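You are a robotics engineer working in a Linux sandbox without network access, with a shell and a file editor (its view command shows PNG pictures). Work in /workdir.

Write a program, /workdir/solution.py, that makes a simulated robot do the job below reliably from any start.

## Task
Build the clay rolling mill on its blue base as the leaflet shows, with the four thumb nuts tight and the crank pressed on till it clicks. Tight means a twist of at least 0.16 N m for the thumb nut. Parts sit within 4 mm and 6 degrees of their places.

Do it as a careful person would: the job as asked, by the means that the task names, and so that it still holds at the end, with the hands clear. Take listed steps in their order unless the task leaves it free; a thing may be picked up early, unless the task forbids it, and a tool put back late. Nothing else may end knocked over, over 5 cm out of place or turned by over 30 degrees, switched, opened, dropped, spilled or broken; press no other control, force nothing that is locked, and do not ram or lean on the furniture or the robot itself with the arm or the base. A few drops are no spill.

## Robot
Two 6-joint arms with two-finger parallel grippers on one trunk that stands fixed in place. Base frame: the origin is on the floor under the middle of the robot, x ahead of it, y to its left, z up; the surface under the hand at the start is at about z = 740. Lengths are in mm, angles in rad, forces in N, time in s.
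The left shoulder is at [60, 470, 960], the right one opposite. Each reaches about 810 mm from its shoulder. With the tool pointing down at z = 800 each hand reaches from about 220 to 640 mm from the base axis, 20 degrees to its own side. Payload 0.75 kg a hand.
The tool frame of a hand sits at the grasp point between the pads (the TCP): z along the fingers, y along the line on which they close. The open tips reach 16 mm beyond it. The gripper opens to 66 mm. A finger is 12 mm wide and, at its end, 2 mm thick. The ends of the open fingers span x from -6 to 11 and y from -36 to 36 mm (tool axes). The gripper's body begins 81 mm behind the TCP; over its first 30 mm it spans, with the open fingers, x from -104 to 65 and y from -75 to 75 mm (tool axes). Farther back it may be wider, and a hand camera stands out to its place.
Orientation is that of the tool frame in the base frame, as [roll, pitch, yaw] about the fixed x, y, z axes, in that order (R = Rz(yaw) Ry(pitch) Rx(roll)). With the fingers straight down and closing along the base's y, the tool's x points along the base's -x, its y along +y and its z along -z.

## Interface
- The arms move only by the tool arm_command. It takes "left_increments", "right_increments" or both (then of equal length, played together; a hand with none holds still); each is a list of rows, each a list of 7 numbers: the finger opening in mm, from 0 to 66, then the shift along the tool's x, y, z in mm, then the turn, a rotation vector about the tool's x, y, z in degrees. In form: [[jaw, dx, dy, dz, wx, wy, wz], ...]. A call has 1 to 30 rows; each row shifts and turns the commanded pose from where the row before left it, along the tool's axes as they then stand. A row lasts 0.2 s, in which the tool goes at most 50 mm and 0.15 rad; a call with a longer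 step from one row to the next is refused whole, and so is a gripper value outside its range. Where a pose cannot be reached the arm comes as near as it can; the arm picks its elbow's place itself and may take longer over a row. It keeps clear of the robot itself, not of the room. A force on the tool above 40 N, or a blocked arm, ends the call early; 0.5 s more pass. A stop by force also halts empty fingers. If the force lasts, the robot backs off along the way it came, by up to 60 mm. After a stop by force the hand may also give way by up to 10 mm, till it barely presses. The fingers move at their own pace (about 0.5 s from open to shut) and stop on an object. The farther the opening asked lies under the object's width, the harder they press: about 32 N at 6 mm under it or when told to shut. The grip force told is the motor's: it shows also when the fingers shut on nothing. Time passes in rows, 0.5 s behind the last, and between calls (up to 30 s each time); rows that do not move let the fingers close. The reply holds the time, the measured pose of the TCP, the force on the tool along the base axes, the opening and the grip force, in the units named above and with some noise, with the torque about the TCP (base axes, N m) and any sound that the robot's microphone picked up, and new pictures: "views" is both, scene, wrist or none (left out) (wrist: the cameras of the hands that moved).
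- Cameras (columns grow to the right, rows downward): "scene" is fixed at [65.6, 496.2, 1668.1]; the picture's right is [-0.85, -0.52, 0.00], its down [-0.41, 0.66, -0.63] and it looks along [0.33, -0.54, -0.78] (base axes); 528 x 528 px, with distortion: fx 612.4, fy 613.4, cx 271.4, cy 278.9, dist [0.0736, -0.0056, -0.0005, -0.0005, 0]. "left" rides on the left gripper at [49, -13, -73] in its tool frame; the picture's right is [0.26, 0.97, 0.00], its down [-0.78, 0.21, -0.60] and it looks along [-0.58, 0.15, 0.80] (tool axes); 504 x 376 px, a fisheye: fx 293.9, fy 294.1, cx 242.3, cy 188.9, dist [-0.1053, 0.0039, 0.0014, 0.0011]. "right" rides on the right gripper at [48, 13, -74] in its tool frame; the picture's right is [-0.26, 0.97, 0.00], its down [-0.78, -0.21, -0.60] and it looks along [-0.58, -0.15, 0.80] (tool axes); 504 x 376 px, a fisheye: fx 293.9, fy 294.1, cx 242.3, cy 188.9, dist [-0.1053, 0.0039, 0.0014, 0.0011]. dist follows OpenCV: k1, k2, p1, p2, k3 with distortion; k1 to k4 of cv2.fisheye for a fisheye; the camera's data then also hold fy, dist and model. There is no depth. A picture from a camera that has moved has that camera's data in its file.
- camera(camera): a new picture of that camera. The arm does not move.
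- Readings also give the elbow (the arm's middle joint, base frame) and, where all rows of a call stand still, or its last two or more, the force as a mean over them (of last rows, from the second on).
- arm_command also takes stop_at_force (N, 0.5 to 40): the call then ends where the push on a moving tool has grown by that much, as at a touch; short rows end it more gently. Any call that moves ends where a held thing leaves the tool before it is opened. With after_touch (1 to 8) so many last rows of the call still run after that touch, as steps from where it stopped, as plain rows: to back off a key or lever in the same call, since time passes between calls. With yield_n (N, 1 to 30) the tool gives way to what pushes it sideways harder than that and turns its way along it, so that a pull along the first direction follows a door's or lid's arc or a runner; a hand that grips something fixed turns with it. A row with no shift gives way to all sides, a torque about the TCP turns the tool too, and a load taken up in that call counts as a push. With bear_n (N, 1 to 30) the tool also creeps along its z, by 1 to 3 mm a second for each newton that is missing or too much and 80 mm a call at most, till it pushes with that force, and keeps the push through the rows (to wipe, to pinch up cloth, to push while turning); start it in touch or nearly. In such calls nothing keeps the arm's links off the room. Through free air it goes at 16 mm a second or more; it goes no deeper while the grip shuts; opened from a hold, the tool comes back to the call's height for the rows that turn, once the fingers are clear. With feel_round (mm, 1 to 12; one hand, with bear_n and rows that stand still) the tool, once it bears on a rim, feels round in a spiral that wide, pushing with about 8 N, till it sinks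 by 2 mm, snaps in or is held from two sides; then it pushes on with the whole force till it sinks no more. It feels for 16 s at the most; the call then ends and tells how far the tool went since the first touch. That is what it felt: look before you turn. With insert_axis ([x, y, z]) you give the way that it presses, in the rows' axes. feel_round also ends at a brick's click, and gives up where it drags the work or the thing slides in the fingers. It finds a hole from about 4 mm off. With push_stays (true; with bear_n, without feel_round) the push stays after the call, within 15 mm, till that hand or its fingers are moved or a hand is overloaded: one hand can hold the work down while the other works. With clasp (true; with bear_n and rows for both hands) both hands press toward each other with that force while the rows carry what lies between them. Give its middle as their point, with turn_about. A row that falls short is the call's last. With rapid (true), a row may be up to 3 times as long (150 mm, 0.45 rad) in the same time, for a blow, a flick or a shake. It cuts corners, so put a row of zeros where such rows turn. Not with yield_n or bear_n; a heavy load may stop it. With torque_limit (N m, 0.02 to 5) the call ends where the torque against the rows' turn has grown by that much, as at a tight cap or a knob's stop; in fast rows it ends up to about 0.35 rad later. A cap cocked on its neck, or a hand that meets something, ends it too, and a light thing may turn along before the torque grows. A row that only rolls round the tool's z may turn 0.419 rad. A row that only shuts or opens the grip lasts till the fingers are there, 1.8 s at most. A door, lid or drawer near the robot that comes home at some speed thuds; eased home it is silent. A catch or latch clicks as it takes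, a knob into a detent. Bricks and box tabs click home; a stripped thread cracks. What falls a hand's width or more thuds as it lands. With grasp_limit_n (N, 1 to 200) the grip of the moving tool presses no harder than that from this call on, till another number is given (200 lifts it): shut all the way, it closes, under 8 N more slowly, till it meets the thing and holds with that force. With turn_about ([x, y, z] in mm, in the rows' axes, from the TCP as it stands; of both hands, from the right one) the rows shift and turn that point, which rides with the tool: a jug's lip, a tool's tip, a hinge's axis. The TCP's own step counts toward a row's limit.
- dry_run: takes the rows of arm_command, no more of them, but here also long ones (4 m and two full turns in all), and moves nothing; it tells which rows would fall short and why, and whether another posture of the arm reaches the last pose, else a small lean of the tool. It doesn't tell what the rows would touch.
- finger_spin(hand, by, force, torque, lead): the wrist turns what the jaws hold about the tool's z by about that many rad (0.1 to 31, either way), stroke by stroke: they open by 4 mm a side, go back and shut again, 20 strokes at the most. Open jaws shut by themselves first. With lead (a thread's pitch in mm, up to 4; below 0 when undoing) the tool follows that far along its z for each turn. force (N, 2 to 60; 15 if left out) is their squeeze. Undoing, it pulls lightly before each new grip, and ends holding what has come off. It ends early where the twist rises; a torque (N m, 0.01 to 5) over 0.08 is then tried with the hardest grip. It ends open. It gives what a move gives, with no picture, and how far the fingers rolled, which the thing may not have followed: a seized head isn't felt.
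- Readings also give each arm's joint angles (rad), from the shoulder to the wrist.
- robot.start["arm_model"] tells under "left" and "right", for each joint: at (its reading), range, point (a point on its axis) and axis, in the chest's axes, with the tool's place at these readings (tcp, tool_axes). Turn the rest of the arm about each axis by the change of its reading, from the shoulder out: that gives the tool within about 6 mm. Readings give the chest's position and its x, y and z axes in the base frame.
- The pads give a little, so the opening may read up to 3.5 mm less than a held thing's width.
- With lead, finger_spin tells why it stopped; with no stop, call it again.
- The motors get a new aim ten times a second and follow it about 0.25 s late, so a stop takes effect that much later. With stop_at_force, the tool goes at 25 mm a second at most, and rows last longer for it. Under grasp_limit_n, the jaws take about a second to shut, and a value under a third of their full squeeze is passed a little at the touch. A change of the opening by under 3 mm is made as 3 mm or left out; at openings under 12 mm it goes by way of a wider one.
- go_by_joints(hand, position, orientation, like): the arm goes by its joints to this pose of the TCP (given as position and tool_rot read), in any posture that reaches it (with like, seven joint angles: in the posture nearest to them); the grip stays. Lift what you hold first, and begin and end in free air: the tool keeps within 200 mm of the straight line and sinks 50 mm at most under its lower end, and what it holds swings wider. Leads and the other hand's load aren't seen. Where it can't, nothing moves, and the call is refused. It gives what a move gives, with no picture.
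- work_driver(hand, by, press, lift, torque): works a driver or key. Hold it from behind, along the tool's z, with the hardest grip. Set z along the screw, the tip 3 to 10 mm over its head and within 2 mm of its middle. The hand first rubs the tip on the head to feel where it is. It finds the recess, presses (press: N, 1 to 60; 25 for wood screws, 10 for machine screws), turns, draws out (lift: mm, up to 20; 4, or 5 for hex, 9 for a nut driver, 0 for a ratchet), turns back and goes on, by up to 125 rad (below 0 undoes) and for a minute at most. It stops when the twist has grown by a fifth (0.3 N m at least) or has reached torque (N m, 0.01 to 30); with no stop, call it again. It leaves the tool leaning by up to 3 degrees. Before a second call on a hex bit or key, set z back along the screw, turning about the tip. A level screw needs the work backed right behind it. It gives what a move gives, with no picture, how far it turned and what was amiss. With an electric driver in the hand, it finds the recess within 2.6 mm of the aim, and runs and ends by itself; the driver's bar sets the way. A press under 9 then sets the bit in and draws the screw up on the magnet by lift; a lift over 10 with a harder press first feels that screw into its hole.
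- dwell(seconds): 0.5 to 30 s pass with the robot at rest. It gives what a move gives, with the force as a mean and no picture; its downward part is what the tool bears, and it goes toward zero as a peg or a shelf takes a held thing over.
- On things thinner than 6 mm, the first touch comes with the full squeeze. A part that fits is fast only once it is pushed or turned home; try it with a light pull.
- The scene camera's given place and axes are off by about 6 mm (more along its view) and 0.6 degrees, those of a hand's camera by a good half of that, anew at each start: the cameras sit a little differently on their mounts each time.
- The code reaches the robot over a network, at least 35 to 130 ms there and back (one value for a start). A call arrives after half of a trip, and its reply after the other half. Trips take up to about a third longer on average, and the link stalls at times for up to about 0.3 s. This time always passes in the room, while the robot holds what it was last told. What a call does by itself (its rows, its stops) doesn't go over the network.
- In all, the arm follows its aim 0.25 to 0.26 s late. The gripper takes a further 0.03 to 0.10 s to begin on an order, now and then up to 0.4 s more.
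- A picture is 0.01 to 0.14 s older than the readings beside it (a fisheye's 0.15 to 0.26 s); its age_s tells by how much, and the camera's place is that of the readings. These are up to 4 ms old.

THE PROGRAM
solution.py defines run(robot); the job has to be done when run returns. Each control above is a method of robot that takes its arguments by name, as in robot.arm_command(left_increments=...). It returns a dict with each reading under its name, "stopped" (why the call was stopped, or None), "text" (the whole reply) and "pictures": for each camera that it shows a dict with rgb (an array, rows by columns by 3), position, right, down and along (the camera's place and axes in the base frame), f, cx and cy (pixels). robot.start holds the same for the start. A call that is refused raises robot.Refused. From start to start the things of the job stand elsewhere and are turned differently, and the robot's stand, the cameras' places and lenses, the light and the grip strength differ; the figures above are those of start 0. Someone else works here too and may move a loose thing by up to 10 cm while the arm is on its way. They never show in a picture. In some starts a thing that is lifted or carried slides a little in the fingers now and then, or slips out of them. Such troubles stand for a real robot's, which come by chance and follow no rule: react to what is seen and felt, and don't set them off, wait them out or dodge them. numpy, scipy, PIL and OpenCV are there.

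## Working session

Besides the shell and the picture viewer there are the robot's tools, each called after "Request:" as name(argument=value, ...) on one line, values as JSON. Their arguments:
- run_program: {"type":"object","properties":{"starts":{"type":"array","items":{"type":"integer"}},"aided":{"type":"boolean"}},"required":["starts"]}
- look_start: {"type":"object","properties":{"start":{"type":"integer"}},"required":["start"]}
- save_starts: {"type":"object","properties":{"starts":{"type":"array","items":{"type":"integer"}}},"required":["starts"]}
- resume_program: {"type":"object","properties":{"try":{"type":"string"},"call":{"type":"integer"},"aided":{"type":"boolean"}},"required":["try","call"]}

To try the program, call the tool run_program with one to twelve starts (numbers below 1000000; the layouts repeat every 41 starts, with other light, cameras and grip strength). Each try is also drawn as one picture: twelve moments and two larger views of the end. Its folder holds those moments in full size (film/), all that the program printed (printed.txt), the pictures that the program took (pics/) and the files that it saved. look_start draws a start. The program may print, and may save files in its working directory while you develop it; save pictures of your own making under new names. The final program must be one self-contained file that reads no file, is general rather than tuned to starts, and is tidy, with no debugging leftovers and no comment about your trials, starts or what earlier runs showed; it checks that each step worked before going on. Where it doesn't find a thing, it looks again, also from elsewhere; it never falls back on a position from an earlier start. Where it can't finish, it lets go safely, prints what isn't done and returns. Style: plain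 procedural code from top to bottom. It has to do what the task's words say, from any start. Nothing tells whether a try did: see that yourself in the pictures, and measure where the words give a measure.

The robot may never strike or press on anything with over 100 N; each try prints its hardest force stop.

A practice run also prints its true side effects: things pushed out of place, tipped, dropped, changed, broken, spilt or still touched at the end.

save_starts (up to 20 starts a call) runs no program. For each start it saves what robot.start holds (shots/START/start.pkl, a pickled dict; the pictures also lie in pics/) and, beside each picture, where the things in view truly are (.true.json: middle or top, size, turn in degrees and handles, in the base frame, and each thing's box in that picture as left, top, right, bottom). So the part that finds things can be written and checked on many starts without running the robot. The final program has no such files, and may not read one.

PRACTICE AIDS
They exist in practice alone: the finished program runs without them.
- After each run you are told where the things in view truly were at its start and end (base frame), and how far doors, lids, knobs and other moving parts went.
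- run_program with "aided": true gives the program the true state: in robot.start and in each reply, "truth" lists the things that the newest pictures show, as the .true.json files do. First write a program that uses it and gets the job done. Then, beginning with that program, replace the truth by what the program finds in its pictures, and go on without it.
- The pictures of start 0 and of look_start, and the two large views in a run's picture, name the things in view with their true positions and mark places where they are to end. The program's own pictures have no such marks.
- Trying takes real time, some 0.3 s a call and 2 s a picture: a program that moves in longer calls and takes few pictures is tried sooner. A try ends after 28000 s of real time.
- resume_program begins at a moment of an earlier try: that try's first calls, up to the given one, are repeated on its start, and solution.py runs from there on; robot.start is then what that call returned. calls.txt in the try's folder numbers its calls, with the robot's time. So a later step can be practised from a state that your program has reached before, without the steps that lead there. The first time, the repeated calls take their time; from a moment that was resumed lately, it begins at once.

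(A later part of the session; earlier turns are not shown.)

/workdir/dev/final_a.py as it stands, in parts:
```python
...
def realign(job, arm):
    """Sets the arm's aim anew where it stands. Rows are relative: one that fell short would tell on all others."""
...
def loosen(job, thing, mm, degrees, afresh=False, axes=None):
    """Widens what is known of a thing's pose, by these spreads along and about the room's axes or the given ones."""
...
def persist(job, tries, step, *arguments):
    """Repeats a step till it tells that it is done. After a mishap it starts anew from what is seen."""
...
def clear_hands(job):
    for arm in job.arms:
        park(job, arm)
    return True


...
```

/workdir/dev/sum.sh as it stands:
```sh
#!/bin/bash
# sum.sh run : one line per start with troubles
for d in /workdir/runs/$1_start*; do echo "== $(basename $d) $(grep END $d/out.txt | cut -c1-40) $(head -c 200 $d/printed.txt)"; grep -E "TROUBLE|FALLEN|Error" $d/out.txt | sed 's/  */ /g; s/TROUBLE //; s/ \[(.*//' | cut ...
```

Request:
run_program(starts=[106,117,118,119,120,121], aided=true)

```text
start 106: the program ran to its end; ended at 1734 s after 1102 calls; force stops 3, the hardest at 40 N; side effects: none; picture: runs/064_start106/film.png
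truly, at the start (base frame, mm): bearing block middle [592.0, 426.0, 755.0], turned -8.0 degrees; bearing block middle [340.0, -19.0, 755.0], turned -122.0 degrees; spacer block middle [339.0, 403.0, 758.0], turned 166.0 degrees; spacer block middle [368.0, -303.0, 758.0], turned -48.0 degrees; cap block middle [479.0, 487.0, 755.0], turned -62.0 degrees; cap block middle [361.0, -74.0, 755.0], turned -91.0 degrees; idle roller middle [446.0, 363.0, 762.0], turned 177.0 degrees; drive roller middle [515.0, 349.0, 762.0], turned 176.0 degrees; feed board middle [495.0, -12.0, 775.0], turned 25.0 degrees; feed board middle [468.0, -140.0, 775.0], turned 6.0 degrees; thumb nut middle [301.0, 507.0, 749.0], turned -153.0 degrees; thumb nut middle [315.0, 300.0, 749.0], turned -142.0 degrees; thumb nut middle [607.0, 197.0, 749.0], turned 22.0 degrees; thumb nut middle [599.0, 62.0, 749.0], turned -104.0 degrees; hand crank middle [458.0, -267.0, 751.0], turned 0.0 degrees; roller rest middle [480.0, 361.0, 746.0], turned -93.0 degrees
truly, at the end (base frame, mm): bearing block middle [335.0, 111.0, 771.0], turned -89.0 degrees; bearing block middle [338.0, -21.0, 771.0], turned 91.0 degrees; spacer block middle [335.0, 111.0, 804.0], turned 91.0 degrees; spacer block middle [339.0, -22.0, 804.0], turned -88.0 degrees; cap block middle [335.0, 111.0, 838.0], turned -89.0 degrees; cap block middle [339.0, -22.0, 838.0], turned 91.0 degrees; idle roller middle [337.0, 46.0, 785.0], turned -178.0 degrees; drive roller middle [337.0, 37.0, 822.0], turned -178.0 degrees; feed board middle [381.0, 46.0, 782.0], turned -89.0 degrees; feed board middle [292.0, 43.0, 782.0], turned 92.0 degrees; thumb nut middle [362.0, 111.0, 862.0], turned 162.0 degrees; thumb nut middle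 [308.0, 110.0, 862.0], turned 169.0 degrees; thumb nut middle [365.0, -21.0, 862.0], turned 43.0 degrees; thumb nut middle [311.0, -22.0, 862.0], turned -152.0 degrees; hand crank middle [338.0, -63.0, 800.0], turned -178.0 degrees; square window wall middle [345.0, -452.0, 778.0], turned 0.0 degrees

start 117: the program ran to its end; ended at 1694 s after 1095 calls; force stops 2, the hardest at 40 N; side effects: none; picture: runs/064_start117/film.png
truly, at the start (base frame, mm): bearing block middle [565.0, 79.0, 755.0], turned 33.0 degrees; bearing block middle [370.0, -136.0, 755.0], turned -11.0 degrees; spacer block middle [322.0, 347.0, 758.0], turned -168.0 degrees; spacer block middle [278.0, 31.0, 758.0], turned 18.0 degrees; cap block middle [440.0, 480.0, 755.0], turned -39.0 degrees; cap block middle [530.0, -39.0, 755.0], turned -95.0 degrees; idle roller middle [435.0, 335.0, 762.0], turned 176.0 degrees; drive roller middle [504.0, 319.0, 762.0], turned 175.0 degrees; feed board middle [564.0, -158.0, 775.0], turned 168.0 degrees; feed board middle [491.0, -288.0, 775.0], turned 35.0 degrees; thumb nut middle [354.0, 446.0, 749.0], turned -50.0 degrees; thumb nut middle [352.0, 257.0, 749.0], turned -25.0 degrees; thumb nut middle [268.0, -131.0, 749.0], turned -179.0 degrees; thumb nut middle [334.0, -31.0, 749.0], turned -115.0 degrees; hand crank middle [276.0, -259.0, 751.0], turned -33.0 degrees; rolling mill base middle [420.0, 100.0, 803.0], turned -90.0 degrees
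truly, at the end (base frame, mm): bearing block middle [336.0, 89.0, 771.0], turned 90.0 degrees; bearing block middle [336.0, -43.0, 771.0], turned 90.0 degrees; spacer block middle [336.0, 89.0, 804.0], turned -90.0 degrees; spacer block middle [336.0, -44.0, 804.0], turned -90.0 degrees; cap block middle [336.0, 89.0, 838.0], turned -90.0 degrees; cap block middle [337.0, -44.0, 838.0], turned -90.0 degrees; idle roller middle [336.0, 23.0, 785.0], turned 0.0 degrees; drive roller middle [336.0, 15.0, 822.0], turned -180.0 degrees; feed board middle [381.0, 23.0, 782.0], turned -90.0 degrees; feed board middle [291.0, 22.0, 782.0], turned 90.0 degrees; thumb nut middle [363.0, 88.0, 862.0], turned -118.0 degrees; thumb nut middle [309.0, 88.0, 862.0], turned -76.0 degrees; thumb nut middle [363.0, -44.0, 862.0], turned 177.0 degrees; thumb nut middle [309.0, -44.0, 862.0], turned -126.0 degrees; hand crank middle [331.0, -85.0, 801.0], turned -180.0 degrees; square window wall middle [295.0, -502.0, 778.0], turned 0.0 degrees

start 118: the program ran to its end; ended at 1494 s after 1005 calls; force stops 0; side effects: none; picture: runs/064_start118/film.png
truly, at the start (base frame, mm): bearing block middle [614.0, 57.0, 755.0], turned -20.0 degrees; bearing block middle [457.0, -405.0, 755.0], turned -122.0 degrees; spacer block middle [381.0, 258.0, 758.0], turned -165.0 degrees; spacer block middle [372.0, -119.0, 758.0], turned -130.0 degrees; cap block middle [545.0, 417.0, 755.0], turned -122.0 degrees; cap block middle [338.0, -206.0, 755.0], turned 158.0 degrees; idle roller middle [461.0, 265.0, 762.0], turned -179.0 degrees; drive roller middle [531.0, 255.0, 762.0], turned 179.0 degrees; feed board middle [551.0, -131.0, 775.0], turned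 27.0 degrees; feed board middle [518.0, -244.0, 775.0], turned 176.0 degrees; thumb nut middle [401.0, 363.0, 749.0], turned 109.0 degrees; thumb nut middle [596.0, 237.0, 749.0], turned -87.0 degrees; thumb nut middle [306.0, 114.0, 749.0], turned -56.0 degrees; thumb nut middle [295.0, -104.0, 749.0], turned -158.0 degrees; hand crank middle [367.0, -328.0, 751.0], turned -9.0 degrees; rolling mill base middle [470.0, 50.0, 803.0], turned -90.0 degrees
truly, at the end (base frame, mm): bearing block middle [339.0, 88.0, 771.0], turned 91.0 degrees; bearing block middle [340.0, -44.0, 771.0], turned -90.0 degrees; spacer block middle [340.0, 87.0, 804.0], turned -90.0 degrees; spacer block middle [340.0, -45.0, 804.0], turned -90.0 degrees; cap block middle [340.0, 89.0, 838.0], turned -89.0 degrees; cap block middle [340.0, -45.0, 838.0], turned 90.0 degrees; idle roller middle [340.0, 22.0, 785.0], turned -180.0 degrees; drive roller middle [340.0, 13.0, 822.0], turned -180.0 degrees; feed board middle [385.0, 22.0, 782.0], turned 90.0 degrees; feed board middle [294.0, 22.0, 782.0], turned -89.0 degrees; thumb nut middle [366.0, 88.0, 862.0], turned 72.0 degrees; thumb nut middle [312.0, 88.0, 862.0], turned -141.0 degrees; thumb nut middle [313.0, -44.0, 862.0], turned -126.0 degrees; thumb nut middle [367.0, -44.0, 862.0], turned -154.0 degrees; hand crank middle [358.0, -86.0, 837.0], turned 0.0 degrees; square window wall middle [345.0, -552.0, 778.0], turned 0.0 degrees

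start 119: the program ran to its end; ended at 1446 s after 940 calls; force stops 0; side effects: none; picture: runs/064_start119/film.png
truly, at the start (base frame, mm): bearing block middle [372.0, 232.0, 755.0], turned -27.0 degrees; bearing block middle [329.0, -205.0, 755.0], turned -84.0 degrees; spacer block middle [533.0, 417.0, 758.0], turned -105.0 degrees; spacer block middle [505.0, -308.0, 758.0], turned 172.0 degrees; cap block middle [341.0, 385.0, 755.0], turned 60.0 degrees; cap block middle [333.0, -130.0, 755.0], turned -17.0 degrees; idle roller middle [441.0, 251.0, 762.0], turned -174.0 degrees; drive roller middle [512.0, 247.0, 762.0], turned -175.0 degrees; feed board middle [438.0, -143.0, 775.0], turned 88.0 degrees; feed board middle [616.0, -147.0, 775.0], turned 69.0 degrees; thumb nut middle [354.0, 108.0, 749.0], turned -147.0 degrees; thumb nut middle [298.0, 160.0, 749.0], turned 153.0 degrees; thumb nut middle [368.0, -258.0, 749.0], turned -140.0 degrees; thumb nut middle [534.0, -168.0, 749.0], turned -18.0 degrees; hand crank middle [428.0, -340.0, 751.0], turned 3.0 degrees; rolling mill base middle [470.0, 50.0, 803.0], turned -90.0 degrees
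truly, at the end (base frame, mm): bearing block middle [345.0, 86.0, 771.0], turned 90.0 degrees; bearing block middle [346.0, -47.0, 771.0], turned -90.0 degrees; spacer block middle [344.0, 86.0, 804.0], turned -90.0 degrees; spacer block middle [345.0, -47.0, 804.0], turned 90.0 degrees; cap block middle [344.0, 87.0, 838.0], turned 90.0 degrees; cap block middle [346.0, -47.0, 838.0], turned -90.0 degrees; idle roller middle [345.0, 18.0, 785.0], turned -180.0 degrees; drive roller middle [345.0, 12.0, 822.0], turned -180.0 degrees; feed board middle [391.0, 20.0, 782.0], turned 90.0 degrees; feed board middle [300.0, 19.0, 782.0], turned 91.0 degrees; thumb nut middle [372.0, 86.0, 862.0], turned -161.0 degrees; thumb nut middle [318.0, 86.0, 862.0], turned 36.0 degrees; thumb nut middle [319.0, -46.0, 862.0], turned -136.0 degrees; thumb nut middle [373.0, -46.0, 862.0], turned 1.0 degrees; hand crank middle [340.0, -87.0, 801.0], turned -180.0 degrees; square window wall middle [345.0, -552.0, 778.0], turned 0.0 degrees

start 120: the program ran to its end; ended at 1610 s after 1095 calls; force stops 0; side effects: none; picture: runs/064_start120/film.png
truly, at the start (base frame, mm): bearing block middle [366.0, 185.0, 755.0], turned -134.0 degrees; bearing block middle [472.0, -449.0, 755.0], turned 61.0 degrees; spacer block middle [393.0, 360.0, 758.0], turned -69.0 degrees; spacer block middle [532.0, -200.0, 758.0], turned 18.0 degrees; cap block middle [380.0, 94.0, 755.0], turned -120.0 degrees; cap block middle [447.0, -201.0, 755.0], turned -82.0 degrees; idle roller middle [556.0, 247.0, 762.0], turned 157.0 degrees; drive roller middle [617.0, 210.0, 762.0], turned 156.0 degrees; feed board middle [683.0, -388.0, 775.0], turned 153.0 degrees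; feed board middle [633.0, -214.0, 775.0], turned -86.0 degrees; thumb nut middle [400.0, -33.0, 749.0], turned 165.0 degrees; thumb nut middle [646.0, -53.0, 749.0], turned 16.0 degrees; thumb nut middle [464.0, -292.0, 749.0], turned -107.0 degrees; thumb nut middle [622.0, -308.0, 749.0], turned 22.0 degrees; hand crank middle [524.0, -374.0, 751.0], turned -8.0 degrees; rolling mill base middle [520.0, 0.0, 803.0], turned -90.0 degrees
truly, at the end (base frame, mm): bearing block middle [386.0, 86.0, 771.0], turned -90.0 degrees; bearing block middle [386.0, -46.0, 771.0], turned 90.0 degrees; spacer block middle [386.0, 86.0, 804.0], turned -90.0 degrees; spacer block middle [386.0, -46.0, 804.0], turned -90.0 degrees; cap block middle [386.0, 87.0, 838.0], turned -90.0 degrees; cap block middle [386.0, -46.0, 838.0], turned -90.0 degrees; idle roller middle [386.0, 19.0, 785.0], turned -180.0 degrees; drive roller middle [386.0, 11.0, 822.0], turned 180.0 degrees; feed board middle [341.0, 21.0, 782.0], turned -90.0 degrees; feed board middle [431.0, 20.0, 782.0], turned -90.0 degrees; thumb nut middle [413.0, 87.0, 862.0], turned -155.0 degrees; thumb nut middle [359.0, 87.0, 862.0], turned 14.0 degrees; thumb nut middle [413.0, -45.0, 862.0], turned -102.0 degrees; thumb nut middle [359.0, -45.0, 862.0], turned 14.0 degrees; hand crank middle [382.0, -88.0, 800.0], turned 180.0 degrees; square window wall middle [395.0, -602.0, 778.0], turned 0.0 degrees

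start 121: the program ran to its end; ended at 1528 s after 1045 calls; force stops 0; side effects: none; picture: runs/064_start121/film.png
truly, at the start (base frame, mm): bearing block middle [316.0, 248.0, 755.0], turned 100.0 degrees; bearing block middle [358.0, -412.0, 755.0], turned -8.0 degrees; spacer block middle [418.0, 268.0, 758.0], turned -67.0 degrees; spacer block middle [345.0, -123.0, 758.0], turned 173.0 degrees; cap block middle [391.0, 376.0, 755.0], turned 125.0 degrees; cap block middle [420.0, -118.0, 755.0], turned 128.0 degrees; idle roller middle [503.0, 267.0, 762.0], turned 173.0 degrees; drive roller middle [572.0, 249.0, 762.0], turned 172.0 degrees; feed board middle [585.0, -4.0, 775.0], turned -89.0 degrees; feed board middle [443.0, -234.0, 775.0], turned -157.0 degrees; thumb nut middle [289.0, -47.0, 749.0], turned -29.0 degrees; thumb nut middle [357.0, 69.0, 749.0], turned -169.0 degrees; thumb nut middle [343.0, 134.0, 749.0], turned 24.0 degrees; thumb nut middle [556.0, -105.0, 749.0], turned -65.0 degrees; hand crank middle [322.0, -320.0, 751.0], turned -2.0 degrees; roller rest middle [538.0, 263.0, 746.0], turned -97.0 degrees
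truly, at the end (base frame, mm): bearing block middle [331.0, 90.0, 771.0], turned 90.0 degrees; bearing block middle [331.0, -43.0, 771.0], turned -90.0 degrees; spacer block middle [331.0, 89.0, 804.0], turned -90.0 degrees; spacer block middle [331.0, -43.0, 804.0], turned -90.0 degrees; cap block middle [331.0, 90.0, 838.0], turned 90.0 degrees; cap block middle [331.0, -43.0, 838.0], turned 90.0 degrees; idle roller middle [331.0, 23.0, 785.0], turned 0.0 degrees; drive roller middle [331.0, 14.0, 822.0], turned -180.0 degrees; feed board middle [377.0, 24.0, 782.0], turned -90.0 degrees; feed board middle [287.0, 24.0, 782.0], turned -90.0 degrees; thumb nut middle [305.0, -43.0, 862.0], turned -45.0 degrees; thumb nut middle [304.0, 89.0, 862.0], turned 145.0 degrees; thumb nut middle [358.0, 90.0, 862.0], turned -16.0 degrees; thumb nut middle [359.0, -42.0, 862.0], turned -61.0 degrees; hand crank middle [329.0, -85.0, 800.0], turned 180.0 degrees; square window wall middle [345.0, -552.0, 778.0], turned 0.0 degrees
```

```bash
cd /workdir && dev/sum.sh 064 150 14
```

```text
== 064_start106 [1102] END clock 1734 real 1060 
[ 278] the feed board slipped out of the fingers;[ 294] FALLEN feed board [475. 22. 755.] feed board#236@[438. -9. 766.]up[-0. 0.9 0.4]v0.0;[ 930] the thumb nut slipped out of the fingers;[ 942] FALLEN thumb nut [ 281. -145. 749.] thumb nut#264@[ 280. -145. 740.]up[-0. 0. 1.]v0.0;
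== 064_start117 [1095] END clock 1694 real 912 
[ 68] the thumb nut is not where it was;[ 80] FALLEN thumb nut [281. -91. 749.] thumb nut#178@[281. -90. 740.]up[ 0. -0. 1.]v0.0;[ 462] the cap slipped out of the fingers;[ 476] FALLEN cap [501. -45. 755.] cap#226@[506. -29. 750.]up[-0. 1. -0.]v6.8;
== 064_start118 [1005] END clock 1494 real 783 
[ 476] FALLEN thumb nut [393. 365. 749.] thumb nut#132@[393. 365. 740.]up[0. 0. 1.]v0.0;
== 064_start119 [ 940] END clock 1446 real 778 
[ 185] the feed board is not where it was;[ 194] FALLEN feed board [ 488. -100. 775.] feed board#168@[ 488. -100. 740.]up[0. 0. 1.]v0.0;
== 064_start120 [1095] END clock 1610 real 879 
[ 157] the bearing block slipped out of the fingers;[ 169] FALLEN bearing block [ 493. -366. 755.] bearing block#255@[ 487. -372. 740.]up[0. 0. 1.]v3.0;[ 178] FALLEN bearing block [ 653. -371. 755.] None;[ 527] FALLEN thumb nut [ 468. -295. 749.] thumb nut#301@[ 468. -294. 740.]up[-0. 0. 1.]v0.0;
== 064_start121 [1045] END clock 1528 real 835 
```

```bash
cd /workdir && grep -n "fill_seat seat:cap" runs/064_start106/out.txt | cut -c1-100; cat dev/mk.sh; sed -n '505,530p' runs/063_start106/calls.txt | tr '\n' ';'
```

```text
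301:[ 520] fill_seat seat:cap[ 0.  66.2 83. ]
322:[ 555] fill_seat seat:cap[  0.  -66.2  83. ]
#!/bin/bash
# mk.sh [try call [experiment.py]]
cd /workdir/dev; cat src/[a-y]*.py tail.py > ../solution.py
if [ -n "$1" ] && [ "$1" != "-" ]; then echo "RESUME=('$1',$2)" >> ../solution.py; else echo "RESUME=None" >> ../solution.py; fi
if [ -n "$3" ]; then cat $3 >> ../solution.py; fi
python3 -m py_compile ../solution.py
505 883.1 s arm_command;506 883.9 s arm_command;507 906.0 s go_by_joints;508 910.7 s arm_command;509 911.4 s arm_command;510 912.8 s go_by_joints;511 915.8 s arm_command;512 916.6 s arm_command;513 918.1 s go_by_joints;514 920.9 s arm_command;515 921.7 s arm_command;516 944.4 s go_by_joints;517 949.2 s arm_command;518 950.0 s arm_command;519 951.3 s go_by_joints;520 954.4 s arm_command;521 955.1 s arm_command;522 956.7 s go_by_joints;523 959.7 s arm_command;524 960.5 s arm_command;525 986.2 s go_by_joints;526 991.0 s arm_command;527 991.7 s arm_command;528 993.1 s go_by_joints;529 996.1 s arm_command;530 996.9 s arm_command;
```

```bash
cd /workdir && cat dev/x_stop.py; cat > dev/x_jam.py <<'E'
def experiment(job):
    for a in job.arms: a.command=a.sent=a.read; a.jaw=66.0; realign(job,a)
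    loosen(job, job.base, (3,3,0),(0,0,1.5))
    seat=[s for s in job.seats if not s.done][0]
    persist(job,14,fill_seat,seat); clear_hands(job)
E
dev/mk.sh 064_start106 555 x_jam.py
```

```text
_fill2 = fill_seat
def experiment(job):
    n = sum(s.done for s in job.seats)
    persist(job, 14, fill_seat, job.seats[n])
```

Request:
resume_program(try="063_start106", call=515, aided=true)

```text
start 106: the program ran to its end; ended at 1208 s after 144 calls; force stops 0; side effects: none; picture: runs/065_start106/film.png
truly, at the start (base frame, mm): bearing block middle [592.0, 426.0, 755.0], turned -8.0 degrees; bearing block middle [340.0, -19.0, 755.0], turned -122.0 degrees; spacer block middle [339.0, 403.0, 758.0], turned 166.0 degrees; spacer block middle [368.0, -303.0, 758.0], turned -48.0 degrees; cap block middle [479.0, 487.0, 755.0], turned -62.0 degrees; cap block middle [361.0, -74.0, 755.0], turned -91.0 degrees; idle roller middle [446.0, 363.0, 762.0], turned 177.0 degrees; drive roller middle [515.0, 349.0, 762.0], turned 176.0 degrees; feed board middle [495.0, -12.0, 775.0], turned 25.0 degrees; feed board middle [468.0, -140.0, 775.0], turned 6.0 degrees; thumb nut middle [301.0, 507.0, 749.0], turned -153.0 degrees; thumb nut middle [315.0, 300.0, 749.0], turned -142.0 degrees; thumb nut middle [607.0, 197.0, 749.0], turned 22.0 degrees; thumb nut middle [599.0, 62.0, 749.0], turned -104.0 degrees; hand crank middle [458.0, -267.0, 751.0], turned 0.0 degrees; roller rest middle [480.0, 361.0, 746.0], turned -93.0 degrees
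truly, at the end (base frame, mm): bearing block middle [339.0, -23.0, 771.0], turned -88.0 degrees; bearing block middle [335.0, 109.0, 771.0], turned -88.0 degrees; spacer block middle [335.0, 109.0, 804.0], turned 92.0 degrees; spacer block middle [340.0, -23.0, 804.0], turned -88.0 degrees; cap block middle [335.0, 110.0, 838.0], turned -88.0 degrees; cap block middle [340.0, -23.0, 838.0], turned -88.0 degrees; idle roller middle [338.0, 43.0, 785.0], turned -178.0 degrees; drive roller middle [338.0, 33.0, 822.0], turned -178.0 degrees; feed board middle [382.0, 45.0, 782.0], turned 92.0 degrees; feed board middle [292.0, 42.0, 782.0], turned 92.0 degrees; thumb nut middle [301.0, 507.0, 749.0], turned -153.0 degrees; thumb nut middle [315.0, 300.0, 749.0], turned -142.0 degrees; thumb nut middle [399.0, -183.0, 749.0], turned -61.0 degrees; thumb nut middle [281.0, -147.0, 749.0], turned -123.0 degrees; hand crank middle [458.0, -267.0, 751.0], turned 0.0 degrees; square window wall middle [345.0, -452.0, 778.0], turned 0.0 degrees
```

```bash
cd /workdir && cp -r dev/src dev/src_065 && cat dev/src/[a-y]*.py > solution.py && python3 -m py_compile solution.py && cp solution.py dev/final_b.py && wc -l solution.py && awk 'length>120' solution.py | wc -l && grep -c -E "RESUME|DEV|pickle|truth" solution.py; tail -14 solution.py
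```

```text
2493 solution.py
0
0

def run(robot):
    job = begin(robot)
    try:
        persist(job, 3, survey)
        for seat in job.seats:
            if not seat.done:
                persist(job, 40 if seat is job.seats[0] else 14, fill_seat, seat)
    except Exception as trouble:
        print(f"Stopped: {trouble}. Not fitted:", ", ".join(seat.kind.name for seat in job.seats if not seat.done))
    try:
        persist(job, 3, clear_hands)
    except Trouble as trouble:
        print(f"The hands are not clear: {trouble}.")
```

Request:
run_program(starts=[122,123,124,125,126,127,128,129,130,131,132,133], aided=false)

```text
start 122: the program ran to its end; ended at 1509 s after 1028 calls; force stops 0; side effects: none; picture: runs/066_start122/film.png
truly, at the start (base frame, mm): bearing block middle [321.0, 237.0, 755.0], turned -88.0 degrees; bearing block middle [369.0, -90.0, 755.0], turned 112.0 degrees; spacer block middle [601.0, 147.0, 758.0], turned 148.0 degrees; spacer block middle [320.0, -166.0, 758.0], turned 71.0 degrees; cap block middle [420.0, 500.0, 755.0], turned 80.0 degrees; cap block middle [597.0, -40.0, 755.0], turned -145.0 degrees; idle roller middle [495.0, 346.0, 762.0], turned -162.0 degrees; drive roller middle [564.0, 358.0, 762.0], turned -163.0 degrees; feed board middle [457.0, -90.0, 775.0], turned -84.0 degrees; feed board middle [634.0, -198.0, 775.0], turned -144.0 degrees; thumb nut middle [289.0, 152.0, 749.0], turned 110.0 degrees; thumb nut middle [320.0, -28.0, 749.0], turned 163.0 degrees; thumb nut middle [305.0, -241.0, 749.0], turned -87.0 degrees; thumb nut middle [412.0, -204.0, 749.0], turned -89.0 degrees; hand crank middle [460.0, -289.0, 751.0], turned -1.0 degrees; rolling mill base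 middle [470.0, 100.0, 803.0], turned -90.0 degrees
truly, at the end (base frame, mm): bearing block middle [336.0, 91.0, 771.0], turned -89.0 degrees; bearing block middle [339.0, -42.0, 771.0], turned 91.0 degrees; spacer block middle [337.0, 90.0, 804.0], turned 91.0 degrees; spacer block middle [339.0, -42.0, 804.0], turned 91.0 degrees; cap block middle [337.0, 91.0, 838.0], turned 91.0 degrees; cap block middle [340.0, -42.0, 838.0], turned 91.0 degrees; idle roller middle [338.0, 24.0, 785.0], turned -179.0 degrees; drive roller middle [338.0, 15.0, 822.0], turned -179.0 degrees; feed board middle [383.0, 26.0, 782.0], turned -89.0 degrees; feed board middle [293.0, 23.0, 782.0], turned -89.0 degrees; thumb nut middle [309.0, 90.0, 862.0], turned -116.0 degrees; thumb nut middle [363.0, 91.0, 862.0], turned 149.0 degrees; thumb nut middle [312.0, -42.0, 862.0], turned -86.0 degrees; thumb nut middle [366.0, -41.0, 862.0], turned -94.0 degrees; hand crank middle [337.0, -84.0, 800.0], turned -179.0 degrees; square window wall middle [345.0, -502.0, 778.0], turned 0.0 degrees

start 123: the program ran to its end; ended at 1484 s after 1024 calls; force stops 0; side effects: none; picture: runs/066_start123/film.png
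truly, at the start (base frame, mm): bearing block middle [292.0, 139.0, 755.0], turned 178.0 degrees; bearing block middle [290.0, -286.0, 755.0], turned 168.0 degrees; spacer block middle [401.0, 320.0, 758.0], turned -88.0 degrees; spacer block middle [371.0, -200.0, 758.0], turned 78.0 degrees; cap block middle [309.0, 289.0, 755.0], turned 143.0 degrees; cap block middle [337.0, -55.0, 755.0], turned 106.0 degrees; idle roller middle [493.0, 278.0, 762.0], turned 165.0 degrees; drive roller middle [558.0, 250.0, 762.0], turned 164.0 degrees; feed board middle [567.0, -173.0, 775.0], turned -64.0 degrees; feed board middle [648.0, -303.0, 775.0], turned -137.0 degrees; thumb nut middle [416.0, -87.0, 749.0], turned 15.0 degrees; thumb nut middle [352.0, 101.0, 749.0], turned -135.0 degrees; thumb nut middle [412.0, 195.0, 749.0], turned -102.0 degrees; thumb nut middle [445.0, -146.0, 749.0], turned 15.0 degrees; hand crank middle [485.0, -323.0, 751.0], turned -16.0 degrees; rolling mill base middle [470.0, 50.0, 803.0], turned -90.0 degrees
truly, at the end (base frame, mm): bearing block middle [334.0, 99.0, 771.0], turned -89.0 degrees; bearing block middle [335.0, -34.0, 771.0], turned 91.0 degrees; spacer block middle [334.0, 98.0, 804.0], turned -89.0 degrees; spacer block middle [336.0, -34.0, 804.0], turned 91.0 degrees; cap block middle [334.0, 99.0, 838.0], turned 91.0 degrees; cap block middle [336.0, -34.0, 838.0], turned 91.0 degrees; idle roller middle [335.0, 31.0, 785.0], turned -179.0 degrees; drive roller middle [335.0, 24.0, 822.0], turned -179.0 degrees; feed board middle [381.0, 33.0, 782.0], turned -89.0 degrees; feed board middle [291.0, 32.0, 782.0], turned -89.0 degrees; thumb nut middle [363.0, -33.0, 862.0], turned -33.0 degrees; thumb nut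 middle [361.0, 99.0, 862.0], turned -102.0 degrees; thumb nut middle [307.0, 98.0, 862.0], turned -137.0 degrees; thumb nut middle [309.0, -34.0, 862.0], turned 13.0 degrees; hand crank middle [333.0, -75.0, 800.0], turned -179.0 degrees; square window wall middle [345.0, -552.0, 778.0], turned 0.0 degrees

start 124: the program ran to its end; ended at 2410 s after 1780 calls; force stops 75, the hardest at 40 N; side effects: none; picture: runs/066_start124/film.png
truly, at the start (base frame, mm): bearing block middle [376.0, 93.0, 755.0], turned -92.0 degrees; bearing block middle [652.0, -79.0, 755.0], turned -22.0 degrees; spacer block middle [530.0, 401.0, 758.0], turned 12.0 degrees; spacer block middle [659.0, -212.0, 758.0], turned -5.0 degrees; cap block middle [417.0, 220.0, 755.0], turned -53.0 degrees; cap block middle [356.0, -81.0, 755.0], turned -161.0 degrees; idle roller middle [536.0, 244.0, 762.0], turned 165.0 degrees; drive roller middle [601.0, 216.0, 762.0], turned 164.0 degrees; feed board middle [556.0, -144.0, 775.0], turned 2.0 degrees; feed board middle [581.0, -321.0, 775.0], turned 108.0 degrees; thumb nut middle [440.0, -247.0, 749.0], turned 66.0 degrees; thumb nut middle [393.0, 28.0, 749.0], turned 160.0 degrees; thumb nut middle [434.0, -122.0, 749.0], turned -6.0 degrees; thumb nut middle [532.0, -229.0, 749.0], turned 8.0 degrees; hand crank middle [447.0, -399.0, 751.0], turned 21.0 degrees; rolling mill base middle [520.0, 0.0, 803.0], turned -90.0 degrees
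truly, at the end (base frame, mm): bearing block middle [399.0, 217.0, 771.0], turned -99.0 degrees; bearing block middle [376.0, 85.0, 771.0], turned -99.0 degrees; spacer block middle [398.0, 217.0, 804.0], turned 81.0 degrees; spacer block middle [377.0, 86.0, 804.0], turned 81.0 degrees; cap block middle [398.0, 216.0, 838.0], turned -99.0 degrees; cap block middle [377.0, 86.0, 838.0], turned 80.0 degrees; idle roller middle [387.0, 150.0, 785.0], turned -9.0 degrees; drive roller middle [390.0, 163.0, 822.0], turned -9.0 degrees; feed board middle [431.0, 143.0, 782.0], turned -99.0 degrees; feed board middle [342.0, 157.0, 782.0], turned -99.0 degrees; thumb nut middle [350.0, 90.0, 862.0], turned -94.0 degrees; thumb nut middle [371.0, 220.0, 862.0], turned 154.0 degrees; thumb nut middle [424.0, 211.0, 862.0], turned 20.0 degrees; thumb nut middle [403.0, 81.0, 862.0], turned -3.0 degrees; hand crank middle [414.0, -323.0, 751.0], turned 23.0 degrees; square window wall middle [395.0, -602.0, 778.0], turned 0.0 degrees
Stopped: the crank does not click. Not fitted: crank

start 125: the program ran to its end; ended at 1536 s after 1051 calls; force stops 0; side effects: none; picture: runs/066_start125/film.png
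truly, at the start (base frame, mm): bearing block middle [381.0, 234.0, 755.0], turned -149.0 degrees; bearing block middle [363.0, -92.0, 755.0], turned -58.0 degrees; spacer block middle [458.0, 404.0, 758.0], turned 99.0 degrees; spacer block middle [351.0, -419.0, 758.0], turned 27.0 degrees; cap block middle [299.0, 377.0, 755.0], turned -29.0 degrees; cap block middle [437.0, -144.0, 755.0], turned 3.0 degrees; idle roller middle [456.0, 251.0, 762.0], turned -175.0 degrees; drive roller middle [527.0, 246.0, 762.0], turned -176.0 degrees; feed board middle [541.0, -126.0, 775.0], turned -59.0 degrees; feed board middle [557.0, -287.0, 775.0], turned -37.0 degrees; thumb nut middle [294.0, 160.0, 749.0], turned -81.0 degrees; thumb nut middle [600.0, 232.0, 749.0], turned -98.0 degrees; thumb nut middle [351.0, 82.0, 749.0], turned 15.0 degrees; thumb nut middle [628.0, 84.0, 749.0], turned -87.0 degrees; hand crank middle [394.0, -242.0, 751.0], turned -6.0 degrees; rolling mill base middle [470.0, 50.0, 803.0], turned -90.0 degrees
truly, at the end (base frame, mm): bearing block middle [338.0, 109.0, 771.0], turned -90.0 degrees; bearing block middle [339.0, -22.0, 771.0], turned -90.0 degrees; spacer block middle [338.0, 110.0, 804.0], turned 91.0 degrees; spacer block middle [339.0, -23.0, 804.0], turned 90.0 degrees; cap block middle [338.0, 110.0, 838.0], turned -90.0 degrees; cap block middle [339.0, -23.0, 838.0], turned 90.0 degrees; idle roller middle [339.0, 42.0, 785.0], turned 0.0 degrees; drive roller middle [338.0, 36.0, 822.0], turned -180.0 degrees; feed board middle [383.0, 44.0, 782.0], turned -90.0 degrees; feed board middle [293.0, 44.0, 782.0], turned 90.0 degrees; thumb nut middle [311.0, 109.0, 862.0], turned -142.0 degrees; thumb nut middle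 [365.0, 110.0, 862.0], turned -118.0 degrees; thumb nut middle [365.0, -22.0, 862.0], turned 1.0 degrees; thumb nut middle [311.0, -23.0, 862.0], turned -111.0 degrees; hand crank middle [334.0, -64.0, 800.0], turned -180.0 degrees; square window wall middle [345.0, -552.0, 778.0], turned 0.0 degrees

start 126: the program ran to its end; ended at 1451 s after 943 calls; force stops 0; side effects: none; picture: runs/066_start126/film.png
truly, at the start (base frame, mm): bearing block middle [343.0, 196.0, 755.0], turned 79.0 degrees; bearing block middle [502.0, -350.0, 755.0], turned -118.0 degrees; spacer block middle [343.0, 381.0, 758.0], turned 32.0 degrees; spacer block middle [315.0, -320.0, 758.0], turned -13.0 degrees; cap block middle [595.0, 278.0, 755.0], turned -174.0 degrees; cap block middle [613.0, -50.0, 755.0], turned -168.0 degrees; idle roller middle [447.0, 323.0, 762.0], turned 168.0 degrees; drive roller middle [513.0, 298.0, 762.0], turned 167.0 degrees; feed board middle [508.0, -138.0, 775.0], turned -62.0 degrees; feed board middle [543.0, -276.0, 775.0], turned 0.0 degrees; thumb nut middle [310.0, -31.0, 749.0], turned -45.0 degrees; thumb nut middle [342.0, 281.0, 749.0], turned -83.0 degrees; thumb nut middle [396.0, -181.0, 749.0], turned 81.0 degrees; thumb nut middle [400.0, -82.0, 749.0], turned 127.0 degrees; hand crank middle [399.0, -293.0, 751.0], turned -24.0 degrees; rolling mill base middle [470.0, 50.0, 803.0], turned -90.0 degrees
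truly, at the end (base frame, mm): bearing block middle [342.0, 108.0, 771.0], turned 91.0 degrees; bearing block middle [344.0, -24.0, 771.0], turned 91.0 degrees; spacer block middle [342.0, 108.0, 804.0], turned 91.0 degrees; spacer block middle [344.0, -25.0, 804.0], turned -89.0 degrees; cap block middle [342.0, 108.0, 838.0], turned 91.0 degrees; cap block middle [344.0, -25.0, 838.0], turned 91.0 degrees; idle roller middle [343.0, 42.0, 785.0], turned 1.0 degrees; drive roller middle [342.0, 34.0, 822.0], turned -179.0 degrees; feed board middle [387.0, 42.0, 782.0], turned -89.0 degrees; feed board middle [297.0, 41.0, 782.0], turned 91.0 degrees; thumb nut middle [314.0, 107.0, 862.0], turned -60.0 degrees; thumb nut middle [368.0, 108.0, 862.0], turned -109.0 degrees; thumb nut middle [316.0, -25.0, 862.0], turned 89.0 degrees; thumb nut middle [370.0, -24.0, 862.0], turned -180.0 degrees; hand crank middle [343.0, -66.0, 800.0], turned -179.0 degrees; square window wall middle [345.0, -552.0, 778.0], turned 0.0 degrees

start 127: the program ran to its end; ended at 1718 s after 1117 calls; force stops 0; side effects: none; picture: runs/066_start127/film.png
truly, at the start (base frame, mm): bearing block middle [611.0, 293.0, 755.0], turned 155.0 degrees; bearing block middle [536.0, -314.0, 755.0], turned 14.0 degrees; spacer block middle [325.0, 270.0, 758.0], turned -30.0 degrees; spacer block middle [612.0, -202.0, 758.0], turned -173.0 degrees; cap block middle [328.0, -37.0, 755.0], turned 14.0 degrees; cap block middle [328.0, 174.0, 755.0], turned 22.0 degrees; idle roller middle [462.0, 252.0, 762.0], turned -176.0 degrees; drive roller middle [533.0, 247.0, 762.0], turned -177.0 degrees; feed board middle [504.0, -131.0, 775.0], turned -168.0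 degrees; feed board middle [438.0, -238.0, 775.0], turned -7.0 degrees; thumb nut middle [386.0, -75.0, 749.0], turned -104.0 degrees; thumb nut middle [322.0, 344.0, 749.0], turned 112.0 degrees; thumb nut middle [319.0, -173.0, 749.0], turned -158.0 degrees; thumb nut middle [590.0, -42.0, 749.0], turned -132.0 degrees; hand crank middle [371.0, -328.0, 751.0], turned 16.0 degrees; rolling mill base middle [470.0, 50.0, 803.0], turned -90.0 degrees
truly, at the end (base frame, mm): bearing block middle [332.0, 85.0, 771.0], turned 90.0 degrees; bearing block middle [332.0, -47.0, 771.0], turned -90.0 degrees; spacer block middle [332.0, 86.0, 804.0], turned 90.0 degrees; spacer block middle [332.0, -47.0, 804.0], turned 90.0 degrees; cap block middle [332.0, -47.0, 838.0], turned -90.0 degrees; cap block middle [331.0, 86.0, 838.0], turned 90.0 degrees; idle roller middle [332.0, 20.0, 785.0], turned 0.0 degrees; drive roller middle [332.0, 11.0, 822.0], turned -180.0 degrees; feed board middle [287.0, 20.0, 782.0], turned -90.0 degrees; feed board middle [376.0, 20.0, 782.0], turned -90.0 degrees; thumb nut middle [359.0, -46.0, 862.0], turned -171.0 degrees; thumb nut middle [358.0, 86.0, 862.0], turned 67.0 degrees; thumb nut middle [305.0, -46.0, 862.0], turned -176.0 degrees; thumb nut middle [304.0, 86.0, 862.0], turned -158.0 degrees; hand crank middle [331.0, -88.0, 800.0], turned -180.0 degrees; square window wall middle [345.0, -552.0, 778.0], turned 0.0 degrees

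start 128: the program ran to its end; ended at 1574 s after 1062 calls; force stops 0; side effects: none; picture: runs/066_start128/film.png
truly, at the start (base frame, mm): bearing block middle [438.0, 186.0, 755.0], turned -103.0 degrees; bearing block middle [438.0, -204.0, 755.0], turned -105.0 degrees; spacer block middle [437.0, 268.0, 758.0], turned 87.0 degrees; spacer block middle [598.0, -394.0, 758.0], turned -71.0 degrees; cap block middle [418.0, 366.0, 755.0], turned 157.0 degrees; cap block middle [336.0, -249.0, 755.0], turned -8.0 degrees; idle roller middle [532.0, 205.0, 762.0], turned -179.0 degrees; drive roller middle [602.0, 196.0, 762.0], turned -180.0 degrees; feed board middle [580.0, -169.0, 775.0], turned 27.0 degrees; feed board middle [570.0, -294.0, 775.0], turned -89.0 degrees; thumb nut middle [412.0, -46.0, 749.0], turned 79.0 degrees; thumb nut middle [369.0, 24.0, 749.0], turned 42.0 degrees; thumb nut middle [344.0, 85.0, 749.0], turned -152.0 degrees; thumb nut middle [351.0, -135.0, 749.0], turned 52.0 degrees; hand crank middle [449.0, -303.0, 751.0], turned -18.0 degrees; rolling mill base middle [520.0, 0.0, 803.0], turned -90.0 degrees
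truly, at the end (base frame, mm): bearing block middle [385.0, 85.0, 771.0], turned -90.0 degrees; bearing block middle [385.0, -49.0, 771.0], turned -90.0 degrees; spacer block middle [385.0, 85.0, 804.0], turned 90.0 degrees; spacer block middle [386.0, -49.0, 804.0], turned -90.0 degrees; cap block middle [385.0, 85.0, 838.0], turned 90.0 degrees; cap block middle [386.0, -49.0, 838.0], turned -90.0 degrees; idle roller middle [386.0, 17.0, 785.0], turned -180.0 degrees; drive roller middle [385.0, 10.0, 822.0], turned -180.0 degrees; feed board middle [430.0, 18.0, 782.0], turned 90.0 degrees; feed board middle [340.0, 18.0, 782.0], turned -90.0 degrees; thumb nut middle [358.0, -48.0, 862.0], turned 64.0 degrees; thumb nut middle [357.0, 84.0, 862.0], turned -92.0 degrees; thumb nut middle [411.0, 84.0, 862.0], turned -129.0 degrees; thumb nut middle [412.0, -48.0, 862.0], turned 56.0 degrees; hand crank middle [384.0, -89.0, 800.0], turned -180.0 degrees; door wall middle [395.0, -644.0, 778.0], turned 0.0 degrees

start 129: the program ran to its end; ended at 1523 s after 1019 calls; force stops 0; side effects: none; picture: runs/066_start129/film.png
truly, at the start (base frame, mm): bearing block middle [347.0, 190.0, 755.0], turned 60.0 degrees; bearing block middle [372.0, -405.0, 755.0], turned 50.0 degrees; spacer block middle [374.0, 293.0, 758.0], turned -154.0 degrees; spacer block middle [499.0, -184.0, 758.0], turned 98.0 degrees; cap block middle [401.0, 405.0, 755.0], turned 76.0 degrees; cap block middle [352.0, -98.0, 755.0], turned -27.0 degrees; idle roller middle [464.0, 267.0, 762.0], turned -179.0 degrees; drive roller middle [534.0, 257.0, 762.0], turned 180.0 degrees; feed board middle [565.0, -97.0, 775.0], turned 165.0 degrees; feed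 board middle [594.0, -252.0, 775.0], turned -12.0 degrees; thumb nut middle [622.0, 67.0, 749.0], turned -4.0 degrees; thumb nut middle [298.0, 10.0, 749.0], turned -1.0 degrees; thumb nut middle [305.0, -208.0, 749.0], turned -32.0 degrees; thumb nut middle [632.0, 140.0, 749.0], turned -88.0 degrees; hand crank middle [534.0, -344.0, 751.0], turned 21.0 degrees; rolling mill base middle [470.0, 50.0, 803.0], turned -90.0 degrees
truly, at the end (base frame, mm): bearing block middle [341.0, 87.0, 771.0], turned 91.0 degrees; bearing block middle [343.0, -46.0, 771.0], turned 91.0 degrees; spacer block middle [340.0, 87.0, 804.0], turned -89.0 degrees; spacer block middle [343.0, -46.0, 804.0], turned 91.0 degrees; cap block middle [340.0, 87.0, 838.0], turned 91.0 degrees; cap block middle [343.0, -46.0, 838.0], turned -89.0 degrees; idle roller middle [342.0, 20.0, 785.0], turned -179.0 degrees; drive roller middle [341.0, 12.0, 822.0], turned -179.0 degrees; feed board middle [386.0, 22.0, 782.0], turned -89.0 degrees; feed board middle [296.0, 20.0, 782.0], turned 91.0 degrees; thumb nut middle [313.0, 86.0, 862.0], turned -82.0 degrees; thumb nut middle [369.0, -45.0, 862.0], turned -88.0 degrees; thumb nut middle [315.0, -46.0, 862.0], turned -82.0 degrees; thumb nut middle [367.0, 87.0, 862.0], turned -165.0 degrees; hand crank middle [342.0, -87.0, 800.0], turned -179.0 degrees; square window wall middle [345.0, -552.0, 778.0], turned 0.0 degrees

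start 130: the program ran to its end; ended at 1577 s after 1042 calls; force stops 4, the hardest at 40 N; side effects: none; picture: runs/066_start130/film.png
truly, at the start (base frame, mm): bearing block middle [354.0, 307.0, 755.0], turned 4.0 degrees; bearing block middle [318.0, -195.0, 755.0], turned 156.0 degrees; spacer block middle [377.0, 487.0, 758.0], turned 86.0 degrees; spacer block middle [524.0, -172.0, 758.0], turned 9.0 degrees; cap block middle [353.0, 412.0, 755.0], turned -112.0 degrees; cap block middle [373.0, -30.0, 755.0], turned -171.0 degrees; idle roller middle [462.0, 396.0, 762.0], turned 175.0 degrees; drive roller middle [531.0, 380.0, 762.0], turned 174.0 degrees; feed board middle [547.0, -45.0, 775.0], turned -7.0 degrees; feed board middle [618.0, -178.0, 775.0], turned -31.0 degrees; thumb nut middle [326.0, 191.0, 749.0], turned 45.0 degrees; thumb nut middle [599.0, 94.0, 749.0], turned -74.0 degrees; thumb nut middle [586.0, 257.0, 749.0], turned 103.0 degrees; thumb nut middle [300.0, 111.0, 749.0], turned 129.0 degrees; hand crank middle [449.0, -201.0, 751.0], turned -22.0 degrees; roller rest middle [496.0, 393.0, 746.0], turned -95.0 degrees
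truly, at the end (base frame, mm): bearing block middle [339.0, 47.0, 771.0], turned 90.0 degrees; bearing block middle [340.0, -86.0, 771.0], turned 90.0 degrees; spacer block middle [339.0, 46.0, 804.0], turned 90.0 degrees; spacer block middle [340.0, -86.0, 804.0], turned -90.0 degrees; cap block middle [340.0, 46.0, 838.0], turned -90.0 degrees; cap block middle [340.0, -86.0, 838.0], turned 90.0 degrees; idle roller middle [339.0, -20.0, 785.0], turned 0.0 degrees; drive roller middle [339.0, -28.0, 822.0], turned -180.0 degrees; feed board middle [384.0, -19.0, 782.0], turned 90.0 degrees; feed board middle [295.0, -19.0, 782.0], turned 90.0 degrees; thumb nut middle [312.0, 47.0, 862.0], turned 9.0 degrees; thumb nut middle [367.0, -85.0, 862.0], turned -62.0 degrees; thumb nut middle [366.0, 47.0, 862.0], turned 72.0 degrees; thumb nut middle [313.0, -85.0, 862.0], turned 51.0 degrees; hand crank middle [333.0, -128.0, 801.0], turned -180.0 degrees; square window wall middle [345.0, -452.0, 778.0], turned 0.0 degrees

start 131: the program ran to its end; ended at 1581 s after 1031 calls; force stops 0; side effects: none; picture: runs/066_start131/film.png
truly, at the start (base frame, mm): bearing block middle [354.0, 317.0, 755.0], turned -61.0 degrees; bearing block middle [316.0, -414.0, 755.0], turned 128.0 degrees; spacer block middle [401.0, 179.0, 758.0], turned -175.0 degrees; spacer block middle [464.0, -310.0, 758.0], turned -112.0 degrees; cap block middle [321.0, 189.0, 755.0], turned -21.0 degrees; cap block middle [345.0, -494.0, 755.0], turned 63.0 degrees; idle roller middle [466.0, 160.0, 762.0], turned -175.0 degrees; drive roller middle [537.0, 156.0, 762.0], turned -176.0 degrees; feed board middle [579.0, -230.0, 775.0], turned 125.0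 degrees; feed board middle [507.0, -417.0, 775.0], turned -48.0 degrees; thumb nut middle [360.0, -33.0, 749.0], turned -107.0 degrees; thumb nut middle [294.0, -102.0, 749.0], turned -101.0 degrees; thumb nut middle [450.0, -179.0, 749.0], turned 99.0 degrees; thumb nut middle [354.0, -120.0, 749.0], turned -120.0 degrees; hand crank middle [339.0, -320.0, 751.0], turned -34.0 degrees; rolling mill base middle [470.0, -50.0, 803.0], turned -90.0 degrees
truly, at the end (base frame, mm): bearing block middle [340.0, 48.0, 771.0], turned -90.0 degrees; bearing block middle [339.0, -85.0, 771.0], turned 90.0 degrees; spacer block middle [340.0, 48.0, 804.0], turned -90.0 degrees; spacer block middle [339.0, -85.0, 804.0], turned -90.0 degrees; cap block middle [340.0, 48.0, 838.0], turned 90.0 degrees; cap block middle [339.0, -85.0, 838.0], turned 89.0 degrees; idle roller middle [339.0, -20.0, 785.0], turned -1.0 degrees; drive roller middle [339.0, -26.0, 822.0], turned 180.0 degrees; feed board middle [385.0, -18.0, 782.0], turned -90.0 degrees; feed board middle [294.0, -18.0, 782.0], turned 90.0 degrees; thumb nut middle [367.0, 47.0, 862.0], turned -41.0 degrees; thumb nut middle [313.0, 48.0, 862.0], turned -163.0 degrees; thumb nut middle [312.0, -84.0, 862.0], turned 60.0 degrees; thumb nut middle [366.0, -85.0, 862.0], turned -162.0 degrees; hand crank middle [337.0, -125.0, 800.0], turned 179.0 degrees; painted chiminea middle [450.0, 481.0, 753.0], turned -90.0 degrees
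truly, parts that move: brown mailer right inner wall turns from 90 (shut) to 0 (open) degrees: 0 at the start, 0 to 0 on the way, 0 at the end

start 132: the program ran to its end; ended at 1529 s after 1022 calls; force stops 0; side effects: none; picture: runs/066_start132/film.png
truly, at the start (base frame, mm): bearing block middle [313.0, 121.0, 755.0], turned 103.0 degrees; bearing block middle [409.0, -222.0, 755.0], turned -103.0 degrees; spacer block middle [456.0, 345.0, 758.0], turned 108.0 degrees; spacer block middle [410.0, -339.0, 758.0], turned 177.0 degrees; cap block middle [403.0, 168.0, 755.0], turned 35.0 degrees; cap block middle [340.0, 19.0, 755.0], turned 176.0 degrees; idle roller middle [509.0, 200.0, 762.0], turned 161.0 degrees; drive roller middle [571.0, 167.0, 762.0], turned 160.0 degrees; feed board middle [544.0, -204.0, 775.0], turned -26.0 degrees; feed board middle [509.0, -351.0, 775.0], turned -7.0 degrees; thumb nut middle [584.0, 7.0, 749.0], turned 93.0 degrees; thumb nut middle [337.0, -79.0, 749.0], turned 62.0 degrees; thumb nut middle [419.0, 98.0, 749.0], turned -158.0 degrees; thumb nut middle [311.0, -183.0, 749.0], turned -92.0 degrees; hand crank middle [323.0, -386.0, 751.0], turned 14.0 degrees; rolling mill base middle [470.0, -50.0, 803.0], turned -90.0 degrees
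truly, at the end (base frame, mm): bearing block middle [340.0, 44.0, 771.0], turned -91.0 degrees; bearing block middle [337.0, -89.0, 771.0], turned -91.0 degrees; spacer block middle [340.0, 44.0, 804.0], turned 89.0 degrees; spacer block middle [337.0, -89.0, 804.0], turned 89.0 degrees; cap block middle [339.0, 44.0, 838.0], turned 89.0 degrees; cap block middle [337.0, -89.0, 838.0], turned 89.0 degrees; idle roller middle [338.0, -22.0, 785.0], turned -1.0 degrees; drive roller middle [338.0, -31.0, 822.0], turned 179.0 degrees; feed board middle [383.0, -23.0, 782.0], turned 89.0 degrees; feed board middle [293.0, -22.0, 782.0], turned 89.0 degrees; thumb nut middle [312.0, 44.0, 862.0], turned 8.0 degrees; thumb nut middle [310.0, -88.0, 862.0], turned 53.0 degrees; thumb nut middle [366.0, 43.0, 862.0], turned -144.0 degrees; thumb nut middle [364.0, -89.0, 862.0], turned 112.0 degrees; hand crank middle [333.0, -130.0, 800.0], turned 179.0 degrees; painted chiminea middle [450.0, 480.0, 753.0], turned -90.0 degrees

start 133: the program ran to its end; ended at 1495 s after 1051 calls; force stops 0; side effects: none; picture: runs/066_start133/film.png
truly, at the start (base frame, mm): bearing block middle [316.0, 196.0, 755.0], turned -90.0 degrees; bearing block middle [310.0, -336.0, 755.0], turned 156.0 degrees; spacer block middle [361.0, 271.0, 758.0], turned -95.0 degrees; spacer block middle [623.0, -304.0, 758.0], turned 134.0 degrees; cap block middle [419.0, 406.0, 755.0], turned -108.0 degrees; cap block middle [464.0, -108.0, 755.0], turned 137.0 degrees; idle roller middle [473.0, 252.0, 762.0], turned -146.0 degrees; drive roller middle [537.0, 282.0, 762.0], turned -147.0 degrees; feed board middle [581.0, -135.0, 775.0], turned -89.0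 degrees; feed board middle [467.0, -213.0, 775.0], turned 174.0 degrees; thumb nut middle [348.0, -14.0, 749.0], turned 180.0 degrees; thumb nut middle [387.0, 195.0, 749.0], turned -7.0 degrees; thumb nut middle [330.0, -66.0, 749.0], turned 56.0 degrees; thumb nut middle [588.0, 159.0, 749.0], turned 5.0 degrees; hand crank middle [529.0, -313.0, 751.0], turned -29.0 degrees; rolling mill base middle [470.0, 50.0, 803.0], turned -90.0 degrees
truly, at the end (base frame, mm): bearing block middle [336.0, 90.0, 771.0], turned -89.0 degrees; bearing block middle [338.0, -43.0, 771.0], turned 91.0 degrees; spacer block middle [338.0, -43.0, 804.0], turned 91.0 degrees; spacer block middle [336.0, 89.0, 804.0], turned 91.0 degrees; cap block middle [336.0, 89.0, 838.0], turned -89.0 degrees; cap block middle [338.0, -43.0, 838.0], turned 91.0 degrees; idle roller middle [337.0, 22.0, 785.0], turned -179.0 degrees; drive roller middle [337.0, 14.0, 822.0], turned -179.0 degrees; feed board middle [381.0, 24.0, 782.0], turned -89.0 degrees; feed board middle [291.0, 23.0, 782.0], turned -89.0 degrees; thumb nut middle [364.0, -42.0, 862.0], turned 152.0 degrees; thumb nut middle [362.0, 90.0, 862.0], turned -38.0 degrees; thumb nut middle [310.0, -43.0, 862.0], turned 25.0 degrees; thumb nut middle [308.0, 89.0, 862.0], turned -60.0 degrees; hand crank middle [337.0, -85.0, 800.0], turned -179.0 degrees; square window wall middle [345.0, -552.0, 778.0], turned 0.0 degrees
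```

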